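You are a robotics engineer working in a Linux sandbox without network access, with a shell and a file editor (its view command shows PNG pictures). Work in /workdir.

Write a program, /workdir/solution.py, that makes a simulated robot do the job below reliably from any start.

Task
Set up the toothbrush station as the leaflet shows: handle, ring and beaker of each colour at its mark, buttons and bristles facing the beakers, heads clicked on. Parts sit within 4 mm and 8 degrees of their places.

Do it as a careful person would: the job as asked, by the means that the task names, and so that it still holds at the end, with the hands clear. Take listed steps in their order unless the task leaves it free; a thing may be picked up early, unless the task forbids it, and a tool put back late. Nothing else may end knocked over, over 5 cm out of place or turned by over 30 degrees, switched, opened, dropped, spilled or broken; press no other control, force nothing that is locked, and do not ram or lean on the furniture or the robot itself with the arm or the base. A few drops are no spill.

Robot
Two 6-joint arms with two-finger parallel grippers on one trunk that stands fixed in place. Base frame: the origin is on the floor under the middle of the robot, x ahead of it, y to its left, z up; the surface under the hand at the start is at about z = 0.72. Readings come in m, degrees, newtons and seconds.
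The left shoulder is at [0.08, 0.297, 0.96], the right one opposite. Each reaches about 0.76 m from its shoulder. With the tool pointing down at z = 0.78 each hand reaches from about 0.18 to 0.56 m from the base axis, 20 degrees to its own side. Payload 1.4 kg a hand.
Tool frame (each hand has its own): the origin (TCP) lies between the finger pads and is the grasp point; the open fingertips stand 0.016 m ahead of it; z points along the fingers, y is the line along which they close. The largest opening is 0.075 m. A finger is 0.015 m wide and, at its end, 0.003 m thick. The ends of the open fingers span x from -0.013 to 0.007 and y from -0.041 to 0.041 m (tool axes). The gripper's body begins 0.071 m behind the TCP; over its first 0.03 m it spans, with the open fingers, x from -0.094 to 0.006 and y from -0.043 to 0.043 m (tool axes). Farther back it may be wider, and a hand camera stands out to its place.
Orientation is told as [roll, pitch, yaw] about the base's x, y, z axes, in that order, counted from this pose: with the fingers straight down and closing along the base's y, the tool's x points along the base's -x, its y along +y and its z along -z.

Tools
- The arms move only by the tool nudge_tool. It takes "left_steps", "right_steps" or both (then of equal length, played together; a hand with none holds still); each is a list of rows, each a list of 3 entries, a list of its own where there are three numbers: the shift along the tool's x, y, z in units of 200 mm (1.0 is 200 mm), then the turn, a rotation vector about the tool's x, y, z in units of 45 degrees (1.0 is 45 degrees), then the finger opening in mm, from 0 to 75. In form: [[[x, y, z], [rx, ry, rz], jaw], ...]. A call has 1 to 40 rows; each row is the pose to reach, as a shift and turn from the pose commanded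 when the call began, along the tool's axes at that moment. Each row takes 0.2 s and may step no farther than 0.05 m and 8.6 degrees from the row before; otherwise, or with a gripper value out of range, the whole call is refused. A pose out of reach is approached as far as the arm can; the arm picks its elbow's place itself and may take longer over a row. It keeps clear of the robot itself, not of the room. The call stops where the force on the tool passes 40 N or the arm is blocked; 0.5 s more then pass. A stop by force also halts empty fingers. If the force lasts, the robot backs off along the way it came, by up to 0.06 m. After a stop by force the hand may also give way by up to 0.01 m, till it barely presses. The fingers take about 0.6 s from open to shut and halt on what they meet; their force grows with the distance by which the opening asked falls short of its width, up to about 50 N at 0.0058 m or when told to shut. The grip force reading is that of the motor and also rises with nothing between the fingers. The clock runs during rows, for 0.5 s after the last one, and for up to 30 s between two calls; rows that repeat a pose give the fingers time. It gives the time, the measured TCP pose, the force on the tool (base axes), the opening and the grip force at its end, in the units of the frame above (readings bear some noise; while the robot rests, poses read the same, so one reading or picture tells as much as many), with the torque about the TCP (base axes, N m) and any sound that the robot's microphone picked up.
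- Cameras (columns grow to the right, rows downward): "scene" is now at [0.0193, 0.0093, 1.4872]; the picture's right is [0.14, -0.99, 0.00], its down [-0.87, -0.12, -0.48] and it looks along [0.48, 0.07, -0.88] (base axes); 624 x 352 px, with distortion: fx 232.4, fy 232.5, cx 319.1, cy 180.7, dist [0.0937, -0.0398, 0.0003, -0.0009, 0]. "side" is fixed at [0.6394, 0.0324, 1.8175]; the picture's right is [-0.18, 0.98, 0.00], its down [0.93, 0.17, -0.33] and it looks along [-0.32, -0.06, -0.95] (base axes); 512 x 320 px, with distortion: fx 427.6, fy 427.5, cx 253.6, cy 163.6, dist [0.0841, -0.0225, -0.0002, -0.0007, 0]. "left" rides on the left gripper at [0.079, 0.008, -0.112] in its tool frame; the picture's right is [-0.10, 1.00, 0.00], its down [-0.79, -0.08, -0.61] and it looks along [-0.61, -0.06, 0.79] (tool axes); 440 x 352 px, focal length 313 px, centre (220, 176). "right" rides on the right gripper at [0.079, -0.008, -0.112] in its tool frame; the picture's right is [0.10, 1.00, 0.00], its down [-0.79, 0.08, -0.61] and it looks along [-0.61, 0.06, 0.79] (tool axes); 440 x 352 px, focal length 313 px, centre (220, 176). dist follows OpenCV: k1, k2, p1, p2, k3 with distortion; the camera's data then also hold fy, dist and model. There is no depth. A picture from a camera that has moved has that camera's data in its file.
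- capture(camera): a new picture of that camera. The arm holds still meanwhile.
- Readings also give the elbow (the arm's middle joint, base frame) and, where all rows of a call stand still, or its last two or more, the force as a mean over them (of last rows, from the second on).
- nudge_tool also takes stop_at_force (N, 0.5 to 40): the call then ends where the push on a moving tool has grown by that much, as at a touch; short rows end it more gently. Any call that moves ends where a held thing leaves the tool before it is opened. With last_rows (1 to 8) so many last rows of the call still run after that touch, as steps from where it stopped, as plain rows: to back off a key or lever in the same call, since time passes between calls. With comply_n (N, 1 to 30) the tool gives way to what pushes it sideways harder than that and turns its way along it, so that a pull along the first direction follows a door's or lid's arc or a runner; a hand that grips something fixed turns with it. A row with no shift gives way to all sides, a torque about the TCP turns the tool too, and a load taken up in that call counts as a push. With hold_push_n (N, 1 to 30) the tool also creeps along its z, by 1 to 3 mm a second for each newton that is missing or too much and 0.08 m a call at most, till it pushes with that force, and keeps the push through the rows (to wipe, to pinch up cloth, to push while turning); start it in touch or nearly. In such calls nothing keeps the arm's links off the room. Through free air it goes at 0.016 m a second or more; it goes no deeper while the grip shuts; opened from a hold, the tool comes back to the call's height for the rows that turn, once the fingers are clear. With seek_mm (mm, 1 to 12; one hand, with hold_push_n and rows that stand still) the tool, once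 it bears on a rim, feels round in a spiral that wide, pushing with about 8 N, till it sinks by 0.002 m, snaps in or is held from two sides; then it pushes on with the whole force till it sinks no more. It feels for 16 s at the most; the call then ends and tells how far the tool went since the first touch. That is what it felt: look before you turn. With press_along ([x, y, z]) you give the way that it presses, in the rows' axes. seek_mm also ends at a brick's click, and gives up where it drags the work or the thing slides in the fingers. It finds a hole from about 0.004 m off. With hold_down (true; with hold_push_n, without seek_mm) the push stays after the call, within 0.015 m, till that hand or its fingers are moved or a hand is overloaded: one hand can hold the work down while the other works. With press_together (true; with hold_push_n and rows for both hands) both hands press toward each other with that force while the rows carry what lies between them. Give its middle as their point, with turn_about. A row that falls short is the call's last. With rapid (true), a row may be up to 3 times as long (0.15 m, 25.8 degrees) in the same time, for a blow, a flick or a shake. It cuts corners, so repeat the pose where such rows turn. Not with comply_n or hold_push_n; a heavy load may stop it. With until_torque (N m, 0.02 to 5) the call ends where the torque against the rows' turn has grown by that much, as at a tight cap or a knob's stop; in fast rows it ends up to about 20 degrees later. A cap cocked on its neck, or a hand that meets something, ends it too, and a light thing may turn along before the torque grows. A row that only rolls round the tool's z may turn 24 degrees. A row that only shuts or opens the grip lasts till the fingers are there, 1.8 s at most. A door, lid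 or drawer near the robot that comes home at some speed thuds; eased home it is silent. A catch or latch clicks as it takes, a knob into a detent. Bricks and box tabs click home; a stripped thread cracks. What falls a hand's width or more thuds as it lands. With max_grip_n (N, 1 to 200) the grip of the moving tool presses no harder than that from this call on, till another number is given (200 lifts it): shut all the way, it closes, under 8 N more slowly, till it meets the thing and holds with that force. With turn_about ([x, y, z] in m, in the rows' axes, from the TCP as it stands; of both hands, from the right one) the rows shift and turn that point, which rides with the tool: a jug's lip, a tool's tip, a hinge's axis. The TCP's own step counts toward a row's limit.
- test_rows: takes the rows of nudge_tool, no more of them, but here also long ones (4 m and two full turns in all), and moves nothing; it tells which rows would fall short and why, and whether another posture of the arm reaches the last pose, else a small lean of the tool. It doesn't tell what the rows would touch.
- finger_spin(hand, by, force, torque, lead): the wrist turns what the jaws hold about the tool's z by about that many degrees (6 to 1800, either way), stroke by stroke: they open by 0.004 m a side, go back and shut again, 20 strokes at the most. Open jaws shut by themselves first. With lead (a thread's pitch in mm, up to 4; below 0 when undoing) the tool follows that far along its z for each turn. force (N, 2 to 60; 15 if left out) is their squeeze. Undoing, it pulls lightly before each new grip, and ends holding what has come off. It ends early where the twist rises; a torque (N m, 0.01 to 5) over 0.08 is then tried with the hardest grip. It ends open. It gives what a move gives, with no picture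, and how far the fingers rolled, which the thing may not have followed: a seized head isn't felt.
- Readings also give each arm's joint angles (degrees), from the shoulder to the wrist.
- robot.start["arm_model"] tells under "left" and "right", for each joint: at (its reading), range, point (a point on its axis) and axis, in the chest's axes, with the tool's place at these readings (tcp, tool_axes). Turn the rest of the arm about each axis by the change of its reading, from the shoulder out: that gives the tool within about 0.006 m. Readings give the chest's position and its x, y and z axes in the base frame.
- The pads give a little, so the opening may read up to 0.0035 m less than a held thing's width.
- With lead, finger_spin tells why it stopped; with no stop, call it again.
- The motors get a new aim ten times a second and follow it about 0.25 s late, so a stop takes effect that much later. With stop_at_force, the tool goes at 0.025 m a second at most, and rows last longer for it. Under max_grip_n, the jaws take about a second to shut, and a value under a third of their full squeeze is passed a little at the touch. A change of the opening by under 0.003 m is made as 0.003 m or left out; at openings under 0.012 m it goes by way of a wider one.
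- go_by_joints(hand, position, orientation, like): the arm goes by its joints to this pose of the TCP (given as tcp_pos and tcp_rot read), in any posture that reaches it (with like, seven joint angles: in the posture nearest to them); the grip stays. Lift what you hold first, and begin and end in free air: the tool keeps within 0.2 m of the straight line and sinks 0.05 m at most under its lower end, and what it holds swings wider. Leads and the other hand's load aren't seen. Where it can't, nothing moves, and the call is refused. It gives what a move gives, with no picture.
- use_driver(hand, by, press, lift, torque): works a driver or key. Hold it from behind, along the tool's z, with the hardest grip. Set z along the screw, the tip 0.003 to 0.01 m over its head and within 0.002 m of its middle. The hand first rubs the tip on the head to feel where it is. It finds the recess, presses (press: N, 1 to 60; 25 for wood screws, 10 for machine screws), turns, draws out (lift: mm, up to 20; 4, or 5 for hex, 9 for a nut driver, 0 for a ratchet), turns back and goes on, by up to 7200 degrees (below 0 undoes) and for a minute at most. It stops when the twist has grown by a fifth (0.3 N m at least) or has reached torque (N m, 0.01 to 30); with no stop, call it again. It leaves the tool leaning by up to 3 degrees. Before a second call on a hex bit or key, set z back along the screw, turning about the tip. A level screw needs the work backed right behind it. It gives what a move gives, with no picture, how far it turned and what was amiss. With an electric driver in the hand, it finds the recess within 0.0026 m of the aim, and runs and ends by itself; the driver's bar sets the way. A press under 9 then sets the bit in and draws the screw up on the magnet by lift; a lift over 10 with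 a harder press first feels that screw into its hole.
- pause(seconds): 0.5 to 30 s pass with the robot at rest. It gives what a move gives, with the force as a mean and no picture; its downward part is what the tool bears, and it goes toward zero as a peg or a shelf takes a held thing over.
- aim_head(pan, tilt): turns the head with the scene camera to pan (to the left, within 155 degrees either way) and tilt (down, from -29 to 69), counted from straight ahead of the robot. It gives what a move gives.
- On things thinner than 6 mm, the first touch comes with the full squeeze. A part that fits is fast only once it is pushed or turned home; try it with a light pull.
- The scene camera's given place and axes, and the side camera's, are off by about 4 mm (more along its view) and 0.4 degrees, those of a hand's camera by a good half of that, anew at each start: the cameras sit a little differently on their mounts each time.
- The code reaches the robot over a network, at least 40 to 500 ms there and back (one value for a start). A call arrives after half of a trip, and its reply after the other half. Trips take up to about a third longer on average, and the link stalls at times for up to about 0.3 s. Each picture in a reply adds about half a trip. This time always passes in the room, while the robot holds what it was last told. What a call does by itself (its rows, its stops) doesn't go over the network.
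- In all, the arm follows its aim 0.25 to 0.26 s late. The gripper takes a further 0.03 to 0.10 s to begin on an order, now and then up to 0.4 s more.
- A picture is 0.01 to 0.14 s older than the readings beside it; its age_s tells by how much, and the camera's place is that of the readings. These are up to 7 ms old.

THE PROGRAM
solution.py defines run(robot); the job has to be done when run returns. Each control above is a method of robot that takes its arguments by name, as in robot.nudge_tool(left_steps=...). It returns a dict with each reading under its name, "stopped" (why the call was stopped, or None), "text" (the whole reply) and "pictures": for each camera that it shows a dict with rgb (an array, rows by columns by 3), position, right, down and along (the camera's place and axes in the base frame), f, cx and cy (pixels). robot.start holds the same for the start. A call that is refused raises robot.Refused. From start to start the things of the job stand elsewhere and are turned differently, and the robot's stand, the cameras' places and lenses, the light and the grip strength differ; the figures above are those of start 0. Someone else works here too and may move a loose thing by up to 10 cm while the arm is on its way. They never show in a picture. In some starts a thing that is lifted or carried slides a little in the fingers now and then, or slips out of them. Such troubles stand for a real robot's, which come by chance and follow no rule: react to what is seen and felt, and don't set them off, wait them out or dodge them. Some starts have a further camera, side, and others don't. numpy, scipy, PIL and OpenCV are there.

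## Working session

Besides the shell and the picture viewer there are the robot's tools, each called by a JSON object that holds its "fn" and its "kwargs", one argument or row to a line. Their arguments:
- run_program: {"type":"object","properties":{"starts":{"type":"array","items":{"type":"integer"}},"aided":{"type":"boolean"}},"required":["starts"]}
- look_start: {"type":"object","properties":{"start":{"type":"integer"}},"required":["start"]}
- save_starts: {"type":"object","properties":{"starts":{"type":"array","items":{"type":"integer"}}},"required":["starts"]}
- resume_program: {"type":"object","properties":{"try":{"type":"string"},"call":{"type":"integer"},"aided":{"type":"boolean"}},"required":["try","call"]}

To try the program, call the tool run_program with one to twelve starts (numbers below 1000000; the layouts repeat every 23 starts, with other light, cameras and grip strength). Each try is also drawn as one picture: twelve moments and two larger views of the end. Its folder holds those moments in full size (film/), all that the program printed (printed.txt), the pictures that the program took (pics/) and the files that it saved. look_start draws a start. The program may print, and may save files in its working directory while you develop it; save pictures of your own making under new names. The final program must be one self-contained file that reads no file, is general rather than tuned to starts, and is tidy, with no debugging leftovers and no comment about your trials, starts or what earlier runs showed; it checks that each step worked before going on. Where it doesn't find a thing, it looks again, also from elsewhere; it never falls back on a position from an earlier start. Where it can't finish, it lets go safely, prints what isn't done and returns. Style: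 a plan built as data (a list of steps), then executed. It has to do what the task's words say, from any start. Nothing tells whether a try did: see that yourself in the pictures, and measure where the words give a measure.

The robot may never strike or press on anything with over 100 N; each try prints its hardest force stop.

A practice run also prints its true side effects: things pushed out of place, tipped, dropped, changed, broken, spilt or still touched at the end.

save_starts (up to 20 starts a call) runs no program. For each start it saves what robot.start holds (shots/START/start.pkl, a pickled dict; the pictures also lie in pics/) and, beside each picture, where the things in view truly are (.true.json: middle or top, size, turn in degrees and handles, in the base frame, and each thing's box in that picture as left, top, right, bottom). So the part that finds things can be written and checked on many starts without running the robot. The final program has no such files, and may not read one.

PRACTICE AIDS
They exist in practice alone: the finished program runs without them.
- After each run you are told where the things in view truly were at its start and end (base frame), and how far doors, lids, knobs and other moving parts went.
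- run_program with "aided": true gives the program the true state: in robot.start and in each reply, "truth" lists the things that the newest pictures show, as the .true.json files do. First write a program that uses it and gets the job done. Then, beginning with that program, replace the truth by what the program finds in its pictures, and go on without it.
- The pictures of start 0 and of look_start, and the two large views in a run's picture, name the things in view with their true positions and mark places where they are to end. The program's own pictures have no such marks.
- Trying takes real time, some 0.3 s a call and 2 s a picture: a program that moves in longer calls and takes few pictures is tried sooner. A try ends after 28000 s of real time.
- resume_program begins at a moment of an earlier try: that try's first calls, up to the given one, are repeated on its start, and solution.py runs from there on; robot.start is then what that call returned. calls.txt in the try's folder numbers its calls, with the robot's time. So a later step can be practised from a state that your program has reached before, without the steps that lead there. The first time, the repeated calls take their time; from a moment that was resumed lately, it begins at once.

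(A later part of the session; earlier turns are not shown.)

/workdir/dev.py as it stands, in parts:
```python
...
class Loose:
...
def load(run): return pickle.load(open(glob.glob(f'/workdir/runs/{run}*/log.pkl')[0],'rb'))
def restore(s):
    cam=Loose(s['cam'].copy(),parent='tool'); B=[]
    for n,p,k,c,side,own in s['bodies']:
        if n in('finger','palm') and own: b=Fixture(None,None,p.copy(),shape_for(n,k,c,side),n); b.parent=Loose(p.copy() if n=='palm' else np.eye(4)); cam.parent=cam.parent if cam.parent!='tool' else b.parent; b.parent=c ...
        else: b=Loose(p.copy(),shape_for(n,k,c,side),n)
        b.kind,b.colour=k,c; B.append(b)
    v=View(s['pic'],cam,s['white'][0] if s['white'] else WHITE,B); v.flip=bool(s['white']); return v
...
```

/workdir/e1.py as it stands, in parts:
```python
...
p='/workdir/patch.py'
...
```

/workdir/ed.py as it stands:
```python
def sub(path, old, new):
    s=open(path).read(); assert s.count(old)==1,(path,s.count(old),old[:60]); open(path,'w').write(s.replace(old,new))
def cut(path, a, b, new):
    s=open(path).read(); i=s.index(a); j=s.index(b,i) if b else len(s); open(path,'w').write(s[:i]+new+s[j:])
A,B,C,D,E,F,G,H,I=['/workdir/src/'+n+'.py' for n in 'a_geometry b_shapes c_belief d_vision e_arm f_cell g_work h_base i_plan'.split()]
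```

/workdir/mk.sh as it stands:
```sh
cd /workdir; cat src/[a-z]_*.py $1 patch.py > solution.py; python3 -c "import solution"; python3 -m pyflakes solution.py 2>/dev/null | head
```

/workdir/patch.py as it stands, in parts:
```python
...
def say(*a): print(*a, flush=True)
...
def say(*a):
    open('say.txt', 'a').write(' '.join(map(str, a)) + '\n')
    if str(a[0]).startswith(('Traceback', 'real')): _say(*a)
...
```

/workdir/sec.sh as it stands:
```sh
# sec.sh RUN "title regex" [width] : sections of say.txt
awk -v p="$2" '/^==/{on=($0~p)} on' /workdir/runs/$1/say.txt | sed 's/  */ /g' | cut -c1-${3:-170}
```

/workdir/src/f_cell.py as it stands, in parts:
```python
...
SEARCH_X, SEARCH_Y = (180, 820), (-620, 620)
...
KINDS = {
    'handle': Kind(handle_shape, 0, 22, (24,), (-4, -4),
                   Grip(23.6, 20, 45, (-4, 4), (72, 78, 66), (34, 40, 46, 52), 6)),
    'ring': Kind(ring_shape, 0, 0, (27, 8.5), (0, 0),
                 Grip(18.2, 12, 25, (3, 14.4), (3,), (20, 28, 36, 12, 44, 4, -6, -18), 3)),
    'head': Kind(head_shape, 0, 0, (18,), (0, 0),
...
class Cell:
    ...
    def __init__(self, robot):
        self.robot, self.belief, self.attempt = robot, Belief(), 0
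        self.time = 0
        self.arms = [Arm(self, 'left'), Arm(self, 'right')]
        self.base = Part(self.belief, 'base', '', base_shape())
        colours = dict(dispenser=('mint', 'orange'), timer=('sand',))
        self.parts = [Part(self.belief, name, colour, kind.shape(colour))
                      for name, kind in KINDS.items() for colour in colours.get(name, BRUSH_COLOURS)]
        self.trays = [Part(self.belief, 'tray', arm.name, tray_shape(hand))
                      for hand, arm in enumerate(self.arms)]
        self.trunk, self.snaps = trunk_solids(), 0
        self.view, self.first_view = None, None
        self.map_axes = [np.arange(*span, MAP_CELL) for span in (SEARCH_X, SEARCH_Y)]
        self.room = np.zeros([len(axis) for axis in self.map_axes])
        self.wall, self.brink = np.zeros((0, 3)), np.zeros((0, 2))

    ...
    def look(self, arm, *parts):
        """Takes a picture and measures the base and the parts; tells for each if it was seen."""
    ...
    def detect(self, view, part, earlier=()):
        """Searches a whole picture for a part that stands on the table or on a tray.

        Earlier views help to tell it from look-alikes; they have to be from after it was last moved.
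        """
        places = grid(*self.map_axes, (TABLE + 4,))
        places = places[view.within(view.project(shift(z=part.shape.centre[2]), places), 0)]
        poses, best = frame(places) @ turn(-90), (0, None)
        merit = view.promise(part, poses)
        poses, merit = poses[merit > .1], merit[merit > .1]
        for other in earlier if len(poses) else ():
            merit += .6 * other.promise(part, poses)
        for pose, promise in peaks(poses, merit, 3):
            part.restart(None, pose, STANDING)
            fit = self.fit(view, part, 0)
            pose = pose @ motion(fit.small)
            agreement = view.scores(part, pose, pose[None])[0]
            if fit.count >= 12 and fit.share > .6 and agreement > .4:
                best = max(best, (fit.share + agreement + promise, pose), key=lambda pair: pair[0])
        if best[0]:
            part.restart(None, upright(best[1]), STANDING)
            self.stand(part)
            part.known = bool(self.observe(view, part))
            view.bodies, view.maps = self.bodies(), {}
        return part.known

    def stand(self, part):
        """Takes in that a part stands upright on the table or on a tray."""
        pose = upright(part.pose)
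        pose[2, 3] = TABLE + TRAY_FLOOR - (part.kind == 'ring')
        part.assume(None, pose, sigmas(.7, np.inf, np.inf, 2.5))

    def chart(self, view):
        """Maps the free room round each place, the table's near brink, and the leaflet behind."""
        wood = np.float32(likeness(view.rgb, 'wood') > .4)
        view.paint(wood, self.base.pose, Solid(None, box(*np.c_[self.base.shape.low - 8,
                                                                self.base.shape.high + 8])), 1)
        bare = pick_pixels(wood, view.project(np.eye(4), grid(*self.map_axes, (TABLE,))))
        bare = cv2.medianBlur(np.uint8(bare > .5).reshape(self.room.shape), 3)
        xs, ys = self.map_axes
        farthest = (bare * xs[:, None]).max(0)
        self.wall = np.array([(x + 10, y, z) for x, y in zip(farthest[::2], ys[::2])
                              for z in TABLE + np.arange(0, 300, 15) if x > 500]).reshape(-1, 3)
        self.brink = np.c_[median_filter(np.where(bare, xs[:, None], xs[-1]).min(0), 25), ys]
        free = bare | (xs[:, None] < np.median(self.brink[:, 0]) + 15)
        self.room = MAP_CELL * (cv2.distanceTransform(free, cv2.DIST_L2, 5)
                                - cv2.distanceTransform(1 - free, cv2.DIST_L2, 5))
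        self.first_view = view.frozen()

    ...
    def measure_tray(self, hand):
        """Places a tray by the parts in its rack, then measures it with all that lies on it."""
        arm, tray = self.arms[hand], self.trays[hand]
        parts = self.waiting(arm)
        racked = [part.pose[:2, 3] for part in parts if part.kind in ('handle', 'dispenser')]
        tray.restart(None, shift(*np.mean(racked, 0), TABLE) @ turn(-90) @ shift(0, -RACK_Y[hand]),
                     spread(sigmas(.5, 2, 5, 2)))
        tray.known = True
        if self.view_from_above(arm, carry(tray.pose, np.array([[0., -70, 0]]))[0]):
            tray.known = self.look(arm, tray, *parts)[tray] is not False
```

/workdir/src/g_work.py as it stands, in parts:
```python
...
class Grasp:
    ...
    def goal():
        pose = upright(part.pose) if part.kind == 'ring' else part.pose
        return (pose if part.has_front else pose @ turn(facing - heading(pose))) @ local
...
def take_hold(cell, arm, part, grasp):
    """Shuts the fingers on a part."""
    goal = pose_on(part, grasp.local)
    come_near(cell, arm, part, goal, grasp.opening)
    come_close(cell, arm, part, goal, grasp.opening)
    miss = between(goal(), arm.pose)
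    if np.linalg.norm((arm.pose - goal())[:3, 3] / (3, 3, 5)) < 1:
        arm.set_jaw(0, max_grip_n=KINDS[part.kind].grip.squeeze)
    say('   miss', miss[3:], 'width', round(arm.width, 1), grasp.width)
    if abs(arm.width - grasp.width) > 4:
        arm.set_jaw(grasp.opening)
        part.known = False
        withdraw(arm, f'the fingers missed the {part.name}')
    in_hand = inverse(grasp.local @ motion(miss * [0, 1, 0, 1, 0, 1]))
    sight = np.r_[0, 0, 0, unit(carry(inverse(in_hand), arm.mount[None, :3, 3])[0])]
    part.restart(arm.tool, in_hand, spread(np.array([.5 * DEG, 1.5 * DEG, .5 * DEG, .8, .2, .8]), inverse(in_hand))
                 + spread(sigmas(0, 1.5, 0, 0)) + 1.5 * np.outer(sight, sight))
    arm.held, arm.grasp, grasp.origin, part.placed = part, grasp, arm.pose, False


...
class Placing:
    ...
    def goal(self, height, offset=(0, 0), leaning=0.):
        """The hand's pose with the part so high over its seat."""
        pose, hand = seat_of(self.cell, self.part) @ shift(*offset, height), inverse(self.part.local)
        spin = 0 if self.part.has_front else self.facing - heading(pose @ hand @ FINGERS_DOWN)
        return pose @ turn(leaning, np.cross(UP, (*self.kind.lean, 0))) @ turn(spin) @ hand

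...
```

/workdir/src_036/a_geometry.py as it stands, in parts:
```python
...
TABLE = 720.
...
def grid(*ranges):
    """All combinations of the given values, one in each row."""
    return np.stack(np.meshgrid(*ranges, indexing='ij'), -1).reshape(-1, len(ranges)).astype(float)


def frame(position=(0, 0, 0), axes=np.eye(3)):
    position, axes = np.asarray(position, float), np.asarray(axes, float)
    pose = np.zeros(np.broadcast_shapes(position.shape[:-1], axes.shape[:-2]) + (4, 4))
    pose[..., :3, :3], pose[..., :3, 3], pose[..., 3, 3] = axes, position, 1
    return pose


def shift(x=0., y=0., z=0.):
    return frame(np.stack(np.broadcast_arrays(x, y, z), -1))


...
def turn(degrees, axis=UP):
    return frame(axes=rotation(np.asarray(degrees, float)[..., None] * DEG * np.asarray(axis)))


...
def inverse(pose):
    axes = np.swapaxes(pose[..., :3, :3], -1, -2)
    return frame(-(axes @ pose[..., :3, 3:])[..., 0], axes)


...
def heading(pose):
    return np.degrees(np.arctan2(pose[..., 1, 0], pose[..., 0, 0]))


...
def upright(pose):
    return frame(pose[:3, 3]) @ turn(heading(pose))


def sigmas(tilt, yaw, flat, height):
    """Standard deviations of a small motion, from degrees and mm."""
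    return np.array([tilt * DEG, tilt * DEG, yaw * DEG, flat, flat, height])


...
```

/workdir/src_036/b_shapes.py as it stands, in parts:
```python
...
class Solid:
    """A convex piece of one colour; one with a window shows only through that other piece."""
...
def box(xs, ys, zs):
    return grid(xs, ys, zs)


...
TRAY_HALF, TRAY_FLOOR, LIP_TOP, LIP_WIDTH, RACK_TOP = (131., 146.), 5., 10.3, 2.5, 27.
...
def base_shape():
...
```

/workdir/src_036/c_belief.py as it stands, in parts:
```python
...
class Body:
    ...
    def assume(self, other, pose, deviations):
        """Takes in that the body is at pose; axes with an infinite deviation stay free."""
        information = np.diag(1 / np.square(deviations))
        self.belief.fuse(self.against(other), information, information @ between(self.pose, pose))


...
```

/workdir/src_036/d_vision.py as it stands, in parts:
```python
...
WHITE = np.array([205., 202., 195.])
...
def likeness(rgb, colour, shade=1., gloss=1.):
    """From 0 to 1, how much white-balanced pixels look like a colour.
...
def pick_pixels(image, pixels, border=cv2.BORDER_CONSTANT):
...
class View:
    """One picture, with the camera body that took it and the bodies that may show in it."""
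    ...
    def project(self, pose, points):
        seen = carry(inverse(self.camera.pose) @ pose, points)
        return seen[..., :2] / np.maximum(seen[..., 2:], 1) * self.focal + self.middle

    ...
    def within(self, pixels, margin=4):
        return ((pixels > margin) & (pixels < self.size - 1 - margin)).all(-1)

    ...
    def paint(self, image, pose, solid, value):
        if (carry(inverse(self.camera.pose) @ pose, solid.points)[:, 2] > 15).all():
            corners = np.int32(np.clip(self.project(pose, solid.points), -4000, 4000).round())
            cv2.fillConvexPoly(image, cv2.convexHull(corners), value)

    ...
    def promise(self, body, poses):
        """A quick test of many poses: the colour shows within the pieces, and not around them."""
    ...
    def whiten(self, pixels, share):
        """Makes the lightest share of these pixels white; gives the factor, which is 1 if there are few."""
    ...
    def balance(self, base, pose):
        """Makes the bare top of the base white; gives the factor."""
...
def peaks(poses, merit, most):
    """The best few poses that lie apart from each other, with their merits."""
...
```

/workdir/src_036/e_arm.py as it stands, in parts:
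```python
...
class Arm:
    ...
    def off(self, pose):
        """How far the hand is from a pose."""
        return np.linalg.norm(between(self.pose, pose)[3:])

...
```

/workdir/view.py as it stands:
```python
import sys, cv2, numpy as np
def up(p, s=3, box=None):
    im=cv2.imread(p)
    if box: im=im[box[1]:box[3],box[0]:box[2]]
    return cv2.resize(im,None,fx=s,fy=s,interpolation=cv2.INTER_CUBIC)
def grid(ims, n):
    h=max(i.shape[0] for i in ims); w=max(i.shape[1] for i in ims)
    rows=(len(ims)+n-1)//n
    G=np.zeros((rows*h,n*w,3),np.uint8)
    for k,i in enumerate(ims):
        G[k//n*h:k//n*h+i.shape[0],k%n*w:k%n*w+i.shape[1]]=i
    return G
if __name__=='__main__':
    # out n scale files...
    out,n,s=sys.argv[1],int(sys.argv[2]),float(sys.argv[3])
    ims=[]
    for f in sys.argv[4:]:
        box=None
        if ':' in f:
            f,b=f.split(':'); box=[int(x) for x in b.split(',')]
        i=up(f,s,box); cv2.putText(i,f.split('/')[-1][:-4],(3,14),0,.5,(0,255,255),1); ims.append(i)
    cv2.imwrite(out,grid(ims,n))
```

```bash
cd /workdir; for s in 317 363 386; do echo "-- $s"; sh sec.sh 041_start$s "blue ring" 120 | grep -E "draw|grasp|^!|==|peck|miss|felt" ; done; echo; echo "-- 340"; sh sec.sh 041_start340 "blue ring" 190 | grep -v vantage | head -60
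```

```text
-- 317
== set in the blue ring 0 413s
 grasp 3 -18 87.8310310149689 70.00000000000001
 felt -0.7 lag 3.7
 miss [ 0.6 -0.3 -5.2] width 30.0 18.2
! set in the blue ring the fingers missed the blue ring #194
== set in the blue ring 1 451s
 grasp 3 -18 87.21205626135698 69.99999999999999
 felt -0.9 lag 3.6
! set in the blue ring there is too little room at the blue ring #209
== set in the blue ring 2 487s
 draw out -89.49370074459668 22.0 14.0 [-14. 0. 0.]
 felt 0.8 lag 5.3
 drawn [-13.3 0. 0.2] [ 0.2 0.3 -0.4]
 grasp 3 -6 390.8828692116462 -230.0
 felt 1.4 lag 5.9
 miss [ 0.6 0.1 -1.5] width 17.8 18.2
 peck [0. 0.] -> [ 0.5 0.8 20.2] [-1.4 0.3 -0.1]
 peck [0. 0.] -> [-0.1 0.2 2. ] [-0.4 0.4 -0.4]
-- 363
== set in the blue ring 0 390s
 draw out -88.08422546000881 22.0 14.0 [-14. 0. 0.]
 felt 4.4 lag 9.0
 drawn [-14.5 0.2 -0.2] [ 0.2 0.2 -0.3]
 grasp 3 -18 92.29158439757305 70.0
 felt 1.7 lag 6.2
! set in the blue ring there is too little room at the blue ring #211
== set in the blue ring 1 465s
 grasp 3 -18 359.65898095726243 -200.00000000000003
! set in the blue ring the left hand fell short of its goal #214
== set in the blue ring 2 473s
 grasp 3 -18 92.2371234792574 70.0
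 felt -1.2 lag 3.3
 miss [-0.1 0.2 -0.3] width 16.8 18.2
 peck [0. 0.] -> [-0.6 0.2 19.2] [ 0.6 0.6 -0.5]
 peck [0. 0.] -> [0.2 0.4 1.8] [ 0.9 -0.2 0. ]
-- 386
== set in the blue ring 0 401s
 grasp 3 -18 92.38673310752488 70.00000000000001
 felt -1.2 lag 3.3
 miss [ 0.8 -0.1 -5.2] width 29.9 18.2
! set in the blue ring the fingers missed the blue ring #198
== set in the blue ring 1 437s
 grasp 3 -18 91.85487819833745 70.0
 felt -1.0 lag 3.5
 miss [ 0.8 -0.1 -4.3] width 16.6 18.2
 peck [0. 0.] -> [ 0.1 -0.2 20.1] [-0.4 0.1 0.5]
 peck [0. 0.] -> [1.4 1.5 6. ] [0.3 0.9 1.9]
 peck [0.7 1.1] -> [3.4 2.4 7.7] [-0.9 0.7 1.5]
 peck [-0.7 1.1] -> [1.7 2.1 7.6] [-1. 0.1 1.7]
 peck [ 0.7 -1.1] -> [3.9 0.4 7.7] [0.3 0.7 1.7]
 peck [-0.7 -1.1] -> [-0.6 -0.2 1.8] [0.3 0.2 0.7]

-- 340
== set in the blue ring 0 391s
 #176 v59 L: base n158 0.93 x1 d1.0; left tray n225 0.97 x0 d0.4
 grasp 3 -18 93.88287410507289 70.0
 #178 v60 L: left tray n201 1.00 x4 d2.1; blue ring n36 0.94 x0 d0.7
 felt -0.8 lag 3.7
 #184 v61 L: blue ring n42 0.88 x1 d0.8
 miss [ 1.3 -0.3 -4.1] width 16.8 18.2
 pull [0.2 0.7 0.7] rise [ 0. -0. 6.2] w 16.8
 lifted lag 1.7
 #194 v62 L: blue ring n27 1.00 x2 d1.5
 #196 v63 R: blue handle n82 0.96 x1 d1.2; pink handle n81 0.94 x0 d0.4; green handle n76 0.93 x0 d0.2
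 #199 v64 L: base n439 1.00 x0 d0.7; blue handle n41 0.88 x0 d0.1; pink handle n65 0.78 x1 d0.2; blue ring n20 0.75 x0 d0.6
 #200 v65 R: 
 #201 STOPPED stopped in row 7 (left hand): the held thing left the tool; the commanded pose is now the measured one
 #201 SOUND ['heard: thud']
! set in the blue ring the blue ring slipped out of the fingers #201
== set in the blue ring 1 458s
 #203 v66 L: base n490 0.80 x0 d0.5
 #205 v67 L: base n395 0.92 x0 d0.2
 #207 v68 L: base n538 0.92 x1 d1.0
 #209 v69 L: 
 #211 v70 L: base n202 0.90 x0 d0.3
 #213 v71 L: 
 #215 v72 L: 
 #217 v73 L: base n197 0.80 x0 d0.6
 #219 v74 L: base n142 0.89 x1 d1.0
 #221 v75 L: 
 #223 v76 L: base n333 0.90 x0 d0.3
 #225 v77 L: 
 #227 v78 L: base n301 0.93 x0 d0.6
! set in the blue ring the blue ring is not to be seen #227
== set in the blue ring 2 505s
 #229 v79 L: base n249 0.85 x0 d0.5
 #231 v80 L: base n321 0.93 x0 d0.3
 #233 v81 L: 
 #235 v82 L: base n150 0.80 x1 d1.2
 #237 v83 L: base n201 0.92 x2 d1.6
 #239 v84 L: 
 #241 v85 L: 
 #243 v86 L: base n389 0.91 x0 d0.5
 #245 v87 L: 
 #247 v88 L: 
 #249 v89 L: base n238 0.88 x0 d0.6
 #251 v90 L: 
 #253 v91 L: base n282 0.91 x0 d0.2
! set in the blue ring the blue ring is not to be seen #253
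== set in the blue ring 3 881s
 #408 v131 L: base n198 0.87 x2 d1.4
 #410 v132 L: base n284 0.88 x1 d0.9
 #412 v133 L: 
 found blue ring [676.3 -13.5 723.6] -88 err [239.3 -50.5 -6.4]
 #414 v134 L: base n153 0.84 x0 d0.1; left tray n145 0.97 x2 d0.6
! set in the blue ring there is no clear way to the blue ring #414
== set in the blue ring 4 897s
 #416 v135 L: base n289 0.90 x1 d1.1; left tray n160 0.99 x3 d0.8
 gone blue ring [676.7 -13.5 723.6]
 found blue ring [681.7 -20.1 724.1] -90 err [244.7 -57.1 -5.9]
! set in the blue ring there is no clear way to the blue ring #416
== set in the blue ring 5 901s
 #418 v136 L: base n177 0.85 x1 d0.7; left tray n145 0.99 x2 d0.6
```

```bash
cd /workdir && grep -H -E "^!.*slipped" runs/0[23]*/say.txt | cut -c1-130; ls -d runs/02[1-8]_* runs/037_* | wc -l; python3 - <<'E'
import glob,re,numpy as np
Z={}
for f in sorted(glob.glob('runs/02[5-8]_*/say.txt')+glob.glob('runs/03[67]_*/say.txt')+glob.glob('runs/04*/say.txt')):
    kind=None
    for l in open(f):
        if l.startswith('=='): kind=l.split()[-3]
        m=re.match(r'\s+miss \[(.*)\] width (\S+)',l)
        if m: Z.setdefault(kind,[]).append([float(x) for x in m.group(1).split()]+[float(m.group(2))])
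for k,z in Z.items():
    z=np.array(z); print(k,len(z),'z miss sorted',np.sort(z[:,2])[:12],np.sort(z[:,2])[-3:],'width',np.percentile(z[:,3],[0,10,50,90,100]))
E
```

```text
runs/021_start3/say.txt:! set in the blue ring the blue ring slipped out of the fingers #60
runs/023_start42/say.txt:! set in the green ring the green ring slipped out of the fingers #213
runs/028_start134/say.txt:! set in the green ring the green ring slipped out of the fingers #288
runs/028_start134/say.txt:! set in the green ring the green ring slipped out of the fingers #386
runs/028_start134/say.txt:! set in the green ring the green ring slipped out of the fingers #453
runs/028_start134/say.txt:! set in the green ring the green ring slipped out of the fingers #576
runs/032_start19/say.txt:! the green ring slipped out of the fingers
runs/032_start203/say.txt:! the green ring slipped out of the fingers
runs/032_start226/say.txt:! the green ring slipped out of the fingers
runs/032_start249/say.txt:! the green ring slipped out of the fingers
runs/033_start19/say.txt:! the green ring slipped out of the fingers
runs/033_start203/say.txt:! the green ring slipped out of the fingers
runs/033_start226/say.txt:! the green ring slipped out of the fingers
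runs/039_start302/say.txt:! turn the base to the front the base slipped out of the fingers #39
runs/039_start308/say.txt:! turn the base to the front the base slipped out of the fingers #45
runs/039_start317/say.txt:! turn the base to the front the base slipped out of the fingers #57
59
parts 3 z miss sorted [-0.1  0.   0.5] [-0.1  0.   0.5] width [18.   18.   18.   23.76 25.2 ]
dispenser 70 z miss sorted [-0.8 -0.8 -0.7 -0.5 -0.5 -0.5 -0.5 -0.5 -0.5 -0.4 -0.4 -0.4] [0.8 0.9 1. ] width [20.5  21.1  22.65 23.4  23.8 ]
timer 34 z miss sorted [-0.9 -0.8 -0.6 -0.6 -0.5 -0.5 -0.5 -0.5 -0.5 -0.4 -0.4 -0.4] [0.5 0.7 1.5] width [24.8 24.8 24.9 25.  25.1]
handle 164 z miss sorted [-1.7 -1.  -0.9 -0.8 -0.8 -0.8 -0.7 -0.7 -0.7 -0.7 -0.7 -0.7] [1.1 1.3 2.4] width [23.2 23.4 23.5 23.6 23.8]
ring 180 z miss sorted [-5.2 -5.2 -5.  -5.  -4.7 -4.3 -4.1 -3.7 -2.4 -2.4 -2.2 -2.1] [0.9 1.  1.4] width [ 0.   16.8  17.65 18.1  30.6 ]
head 132 z miss sorted [-1.  -0.9 -0.8 -0.7 -0.7 -0.6 -0.6 -0.6 -0.5 -0.5 -0.5 -0.5] [0.7 0.7 0.9] width [12.5 12.6 13.2 13.4 13.7]
beaker 133 z miss sorted [-1.1 -1.  -0.9 -0.8 -0.8 -0.8 -0.8 -0.7 -0.7 -0.7 -0.7 -0.6] [0.8 0.9 1. ] width [50.4  51.   52.5  52.88 74.4 ]
[251.3 1 z miss sorted [-1.6] [-1.6] width [16.8 16.8 16.8 16.8 16.8]
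[311.4 1 z miss sorted [0.2] [0.2] width [17.8 17.8 17.8 17.8 17.8]
[326.4 1 z miss sorted [-0.4] [-0.4] width [16.8 16.8 16.8 16.8 16.8]
[329.6 1 z miss sorted [0.1] [0.1] width [17.2 17.2 17.2 17.2 17.2]
[329.2 1 z miss sorted [-1.1] [-1.1] width [16.8 16.8 16.8 16.8 16.8]
[335.8 1 z miss sorted [-0.8] [-0.8] width [17.4 17.4 17.4 17.4 17.4]
[326.9 1 z miss sorted [-0.8] [-0.8] width [17.7 17.7 17.7 17.7 17.7]
[252.1 1 z miss sorted [-0.7] [-0.7] width [17.8 17.8 17.8 17.8 17.8]
[438. 1 z miss sorted [-0.3] [-0.3] width [17.8 17.8 17.8 17.8 17.8]
[433.6 1 z miss sorted [-1.1] [-1.1] width [17.8 17.8 17.8 17.8 17.8]
[363. 1 z miss sorted [-0.4] [-0.4] width [17.8 17.8 17.8 17.8 17.8]
[359.8 1 z miss sorted [1.] [1.] width [17. 17. 17. 17. 17.]
[351.1 1 z miss sorted [-0.1] [-0.1] width [17. 17. 17. 17. 17.]
```

```bash
cd /workdir && grep -H -B8 -E "miss \[.* -(3\.[0-9]|[4-9]\.[0-9]?) *\]" runs/02[5-8]_*/say.txt runs/03[67]_*/say.txt | grep -E "miss|grasp|felt" | cut -c1-120
```

```text
runs/027_start18/say.txt-   felt 0.8 lag 4.8
runs/027_start18/say.txt-   grasp 3 20 174.48322038550214 230.0
runs/027_start18/say.txt-   felt 1.6 lag 5.5
runs/027_start18/say.txt:   miss [-2.4 -1.9 -5. ] width 30.4 18.2
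runs/027_start18/say.txt-   grasp 3 20 191.85692586604085 220.0
runs/027_start18/say.txt-   felt 1.3 lag 5.4
runs/027_start18/say.txt:   miss [-2.  -1.7 -5. ] width 30.4 18.2
runs/027_start18/say.txt-   grasp 3 20 180.60908099584438 229.99999999999997
runs/027_start18/say.txt-   felt 0.9 lag 4.8
runs/027_start18/say.txt:   miss [-2.1 -0.7 -4.7] width 29.8 18.2
runs/027_start8/say.txt-   grasp 3 20 420.40617246263827 -330.0
runs/027_start8/say.txt-   felt 2.4 lag 6.3
runs/027_start8/say.txt:   miss [-2.   0.8 -3.7] width 29.6 18.2
```

```bash
cd /workdir && python3 - <<'E'
from ed import *
sub(G,"    if np.linalg.norm((arm.pose - goal())[:3, 3] / (3, 3, 5)) < 1:","    if arm.off(goal()) < 3.2:")
sub(F,'''        places = grid(*self.map_axes, (TABLE + 4,))
        places = places[view.within(view.project(shift(z=part.shape.centre[2]), places), 0)]''','''        places = self.places[view.within(view.project(shift(z=part.shape.centre[2]), self.places), 0)]''')
sub(F,"        self.wall, self.brink = np.zeros((0, 3)), np.zeros((0, 2))","        self.places, self.wall, self.brink = np.zeros((0, 3)), np.zeros((0, 3)), np.zeros((0, 2))")
sub(F,'''        self.brink = np.c_[median''','''        self.places = grid(xs, ys, (TABLE + 4,))[((xs[:, None] < farthest + 20) | (farthest <= 500)).ravel()]
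        self.brink = np.c_[median''')
sub(F,'''"""Maps the free room round each place, the table's near brink, and the leaflet behind."""''','''"""Maps the leaflet at the back, the places before it, the free room round them and the near brink."""''')
cut(F,"    def stand(self, part):","    def chart(",'''    def beside_tray(self, part):
        tray = self.trays[KINDS[part.kind].hand]
        return tray.known and (abs(inverse(tray.pose) @ part.pose)[:2, 3] - 4 > TRAY_HALF).any()

    def stand(self, part):
        """Takes in that a part stands upright, on the table or on its tray."""
        pose, beside = upright(part.pose), self.beside_tray(part)
        pose[2, 3] = TABLE if beside else TABLE + TRAY_FLOOR - (part.kind == 'ring')
        part.assume(None, pose, sigmas(.7, np.inf, np.inf, 1. if beside else 2.5))

''')
sub(F,'''            tray.known = self.look(arm, tray, *parts)[tray] is not False''','''            tray.known = self.look(arm, tray, *parts)[tray] is not False
        for part in parts:
            if part.known and self.beside_tray(part):
                self.stand(part)''')
E
grep -n "def sigmas" -A6 src/*.py | head -12; sed -n '/def assume/,/^$/p' src/c_belief.py
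cat > t62.py <<'E'
# are all true places inside cell.places? (from logged overviews)
from dev import *
for d in sorted(glob.glob('runs/037_*')+glob.glob('runs/028_*')):
    L=load(d[5:]); s=L['views'][0]
    v=restore(s); b=[b for b in v.bodies if b.name=='base'][0]; v.camera.parent=None
    v.balance(b,b.pose)
    wood=np.float32(likeness(v.rgb,'wood')>.4); xs,ys=[np.arange(*sp,5.) for sp in (SEARCH_X,SEARCH_Y)]
    v.paint(wood,b.pose,Solid(None,box(*np.c_[b.shape.low-8,b.shape.high+8])),1)
    bare=pick_pixels(wood,v.project(np.eye(4),grid(xs,ys,(TABLE,)))); bare=cv2.medianBlur(np.uint8(bare>.5).reshape(len(xs),-1),3)
    far=(bare*xs[:,None]).max(0)
    P=np.array([bb[1][:2,3] for bb in L['views'][14]['bodies'] if bb[2] in KINDS])
    f=np.array([far[abs(ys-y)<12].min() for y in P[:,1]]); m=np.where(f>500,f+20-P[:,0],999)
    print(d[5:],len(P),int(m.min()),far[::14].astype(int))
E
python3 t62.py
```

```text
src/a_geometry.py:108:def sigmas(tilt, yaw, flat, height):
src/a_geometry.py-109-    """Standard deviations of a small motion, from degrees and mm."""
src/a_geometry.py-110-    return np.array([tilt * DEG, tilt * DEG, yaw * DEG, flat, flat, height])
src/a_geometry.py-111-
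src/a_geometry.py-112-
src/a_geometry.py-113-# ---------------------------------------------------------------------------- arm kinematics
src/a_geometry.py-114-
    def assume(self, other, pose, deviations):
        """Takes in that the body is at pose; axes with an infinite deviation stay free."""
        information = np.diag(1 / np.square(deviations))
        self.belief.fuse(self.against(other), information, information @ between(self.pose, pose))

028_start115 19 149 [  0 815 815 815 815 645 605 595 580 570 555 550 815 815 815 815 815 815]
028_start116 17 172 [  0 815 815 815 815 815 815 815 660 650 645 715 625 620 740 815 815 815]
028_start117 19 225 [815 815 815 815 815 795 685 615 630 730 660 675 815 815 815 815 815   0]Traceback (most recent call last):
  File "/workdir/t62.py", line 5, in <module>
    v=restore(s); b=[b for b in v.bodies if b.name=='base'][0]; v.camera.parent=None
                    ~~~~~~~~~~~~~~~~~~~~~~~~~~~~~~~~~~~~~~~^^^
IndexError: list index out of range
```

```bash
cd /workdir && head -12 runs/028_start118/say.txt | cut -c1-150; sed -i "s/    v=restore(s); b=/    if not any(b[0]=='base' for b in s['bodies']): continue\n    v=restore(s); b=/" t62.py; python3 t62.py | cut -c1-22 | tr '\n' ' '
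```

```text
== find the base 0 0s
overview False [0. 0. 0.] 0 err [-532.  -45. -720.]
overview False [0. 0. 0.] 0 err [-532.  -45. -720.]
overview False [0. 0. 0.] 0 err [-532.  -45. -720.]
! find the base the base is not to be seen #8
== find the base 1 11s
overview False [0. 0. 0.] 0 err [-532.  -45. -720.]
overview False [0. 0. 0.] 0 err [-532.  -45. -720.]
overview False [0. 0. 0.] 0 err [-532.  -45. -720.]
! find the base the base is not to be seen #14
== find the base 2 18s
overview False [0. 0. 0.] 0 err [-532.  -45. -720.]
028_start115 19 149 [  028_start116 17 172 [  028_start117 19 225 [8 028_start121 19 183 [8 028_start125 19 155 [  028_start127 19 125 [  028_start129 19 193 [  028_start130 19 176 [8 028_start132 19 170 [8 028_start134 18 210 [  028_start137 19 103 [8 037_start302 19 148 [  037_start303 19 139 [8 037_start304 19 149 [  037_start306 19 159 [  037_start307 19 117 [  037_start308 19 154 [  037_start310 19 187 [  037_start315 19 157 [  037_start316 18 188 [8 037_start317 12 164 [8 037_start319 18 124 [  037_start320 19 106 [  
```

```bash
cd /workdir && cat > t63.py <<'E'
from dev import *
for d,k in (('028_start118',0),('028_start118',1),('028_start118',2)):
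    s=load(d)['views'][k]; v=View(s['pic'],Loose(s['cam']),WHITE,[]); base=Loose(np.eye(4),base_shape())
    places = grid(np.arange(240, 700, 10), np.arange(-300, 300, 10), (TABLE,))
    v.whiten(v.project(np.eye(4), places[(places[:, 0] > 330) & (places[:, 0] < 600)]), .06)
    poses = (frame(places)[:, None] @ turn(np.arange(0, 360, 8))).reshape(-1, 4, 4)
    print([(p[:3,3],heading(p),m) for p,m in peaks(poses, v.promise(base, poses), 2)])
E
python3 t63.py; sh mk.sh
```

```text
[(array([540.,  40., 720.]), np.float64(64.0), np.float64(0.8155017793178558)), (array([530.,  50., 720.]), np.float64(56.0), np.float64(0.14628786593675613))]
[(array([540.,  40., 720.]), np.float64(64.0), np.float64(0.7628023028373718)), (array([530.,  50., 720.]), np.float64(56.0), np.float64(0.34115245938301086))]
[(array([540.,  40., 720.]), np.float64(64.0), np.float64(0.7943422496318817))]
```

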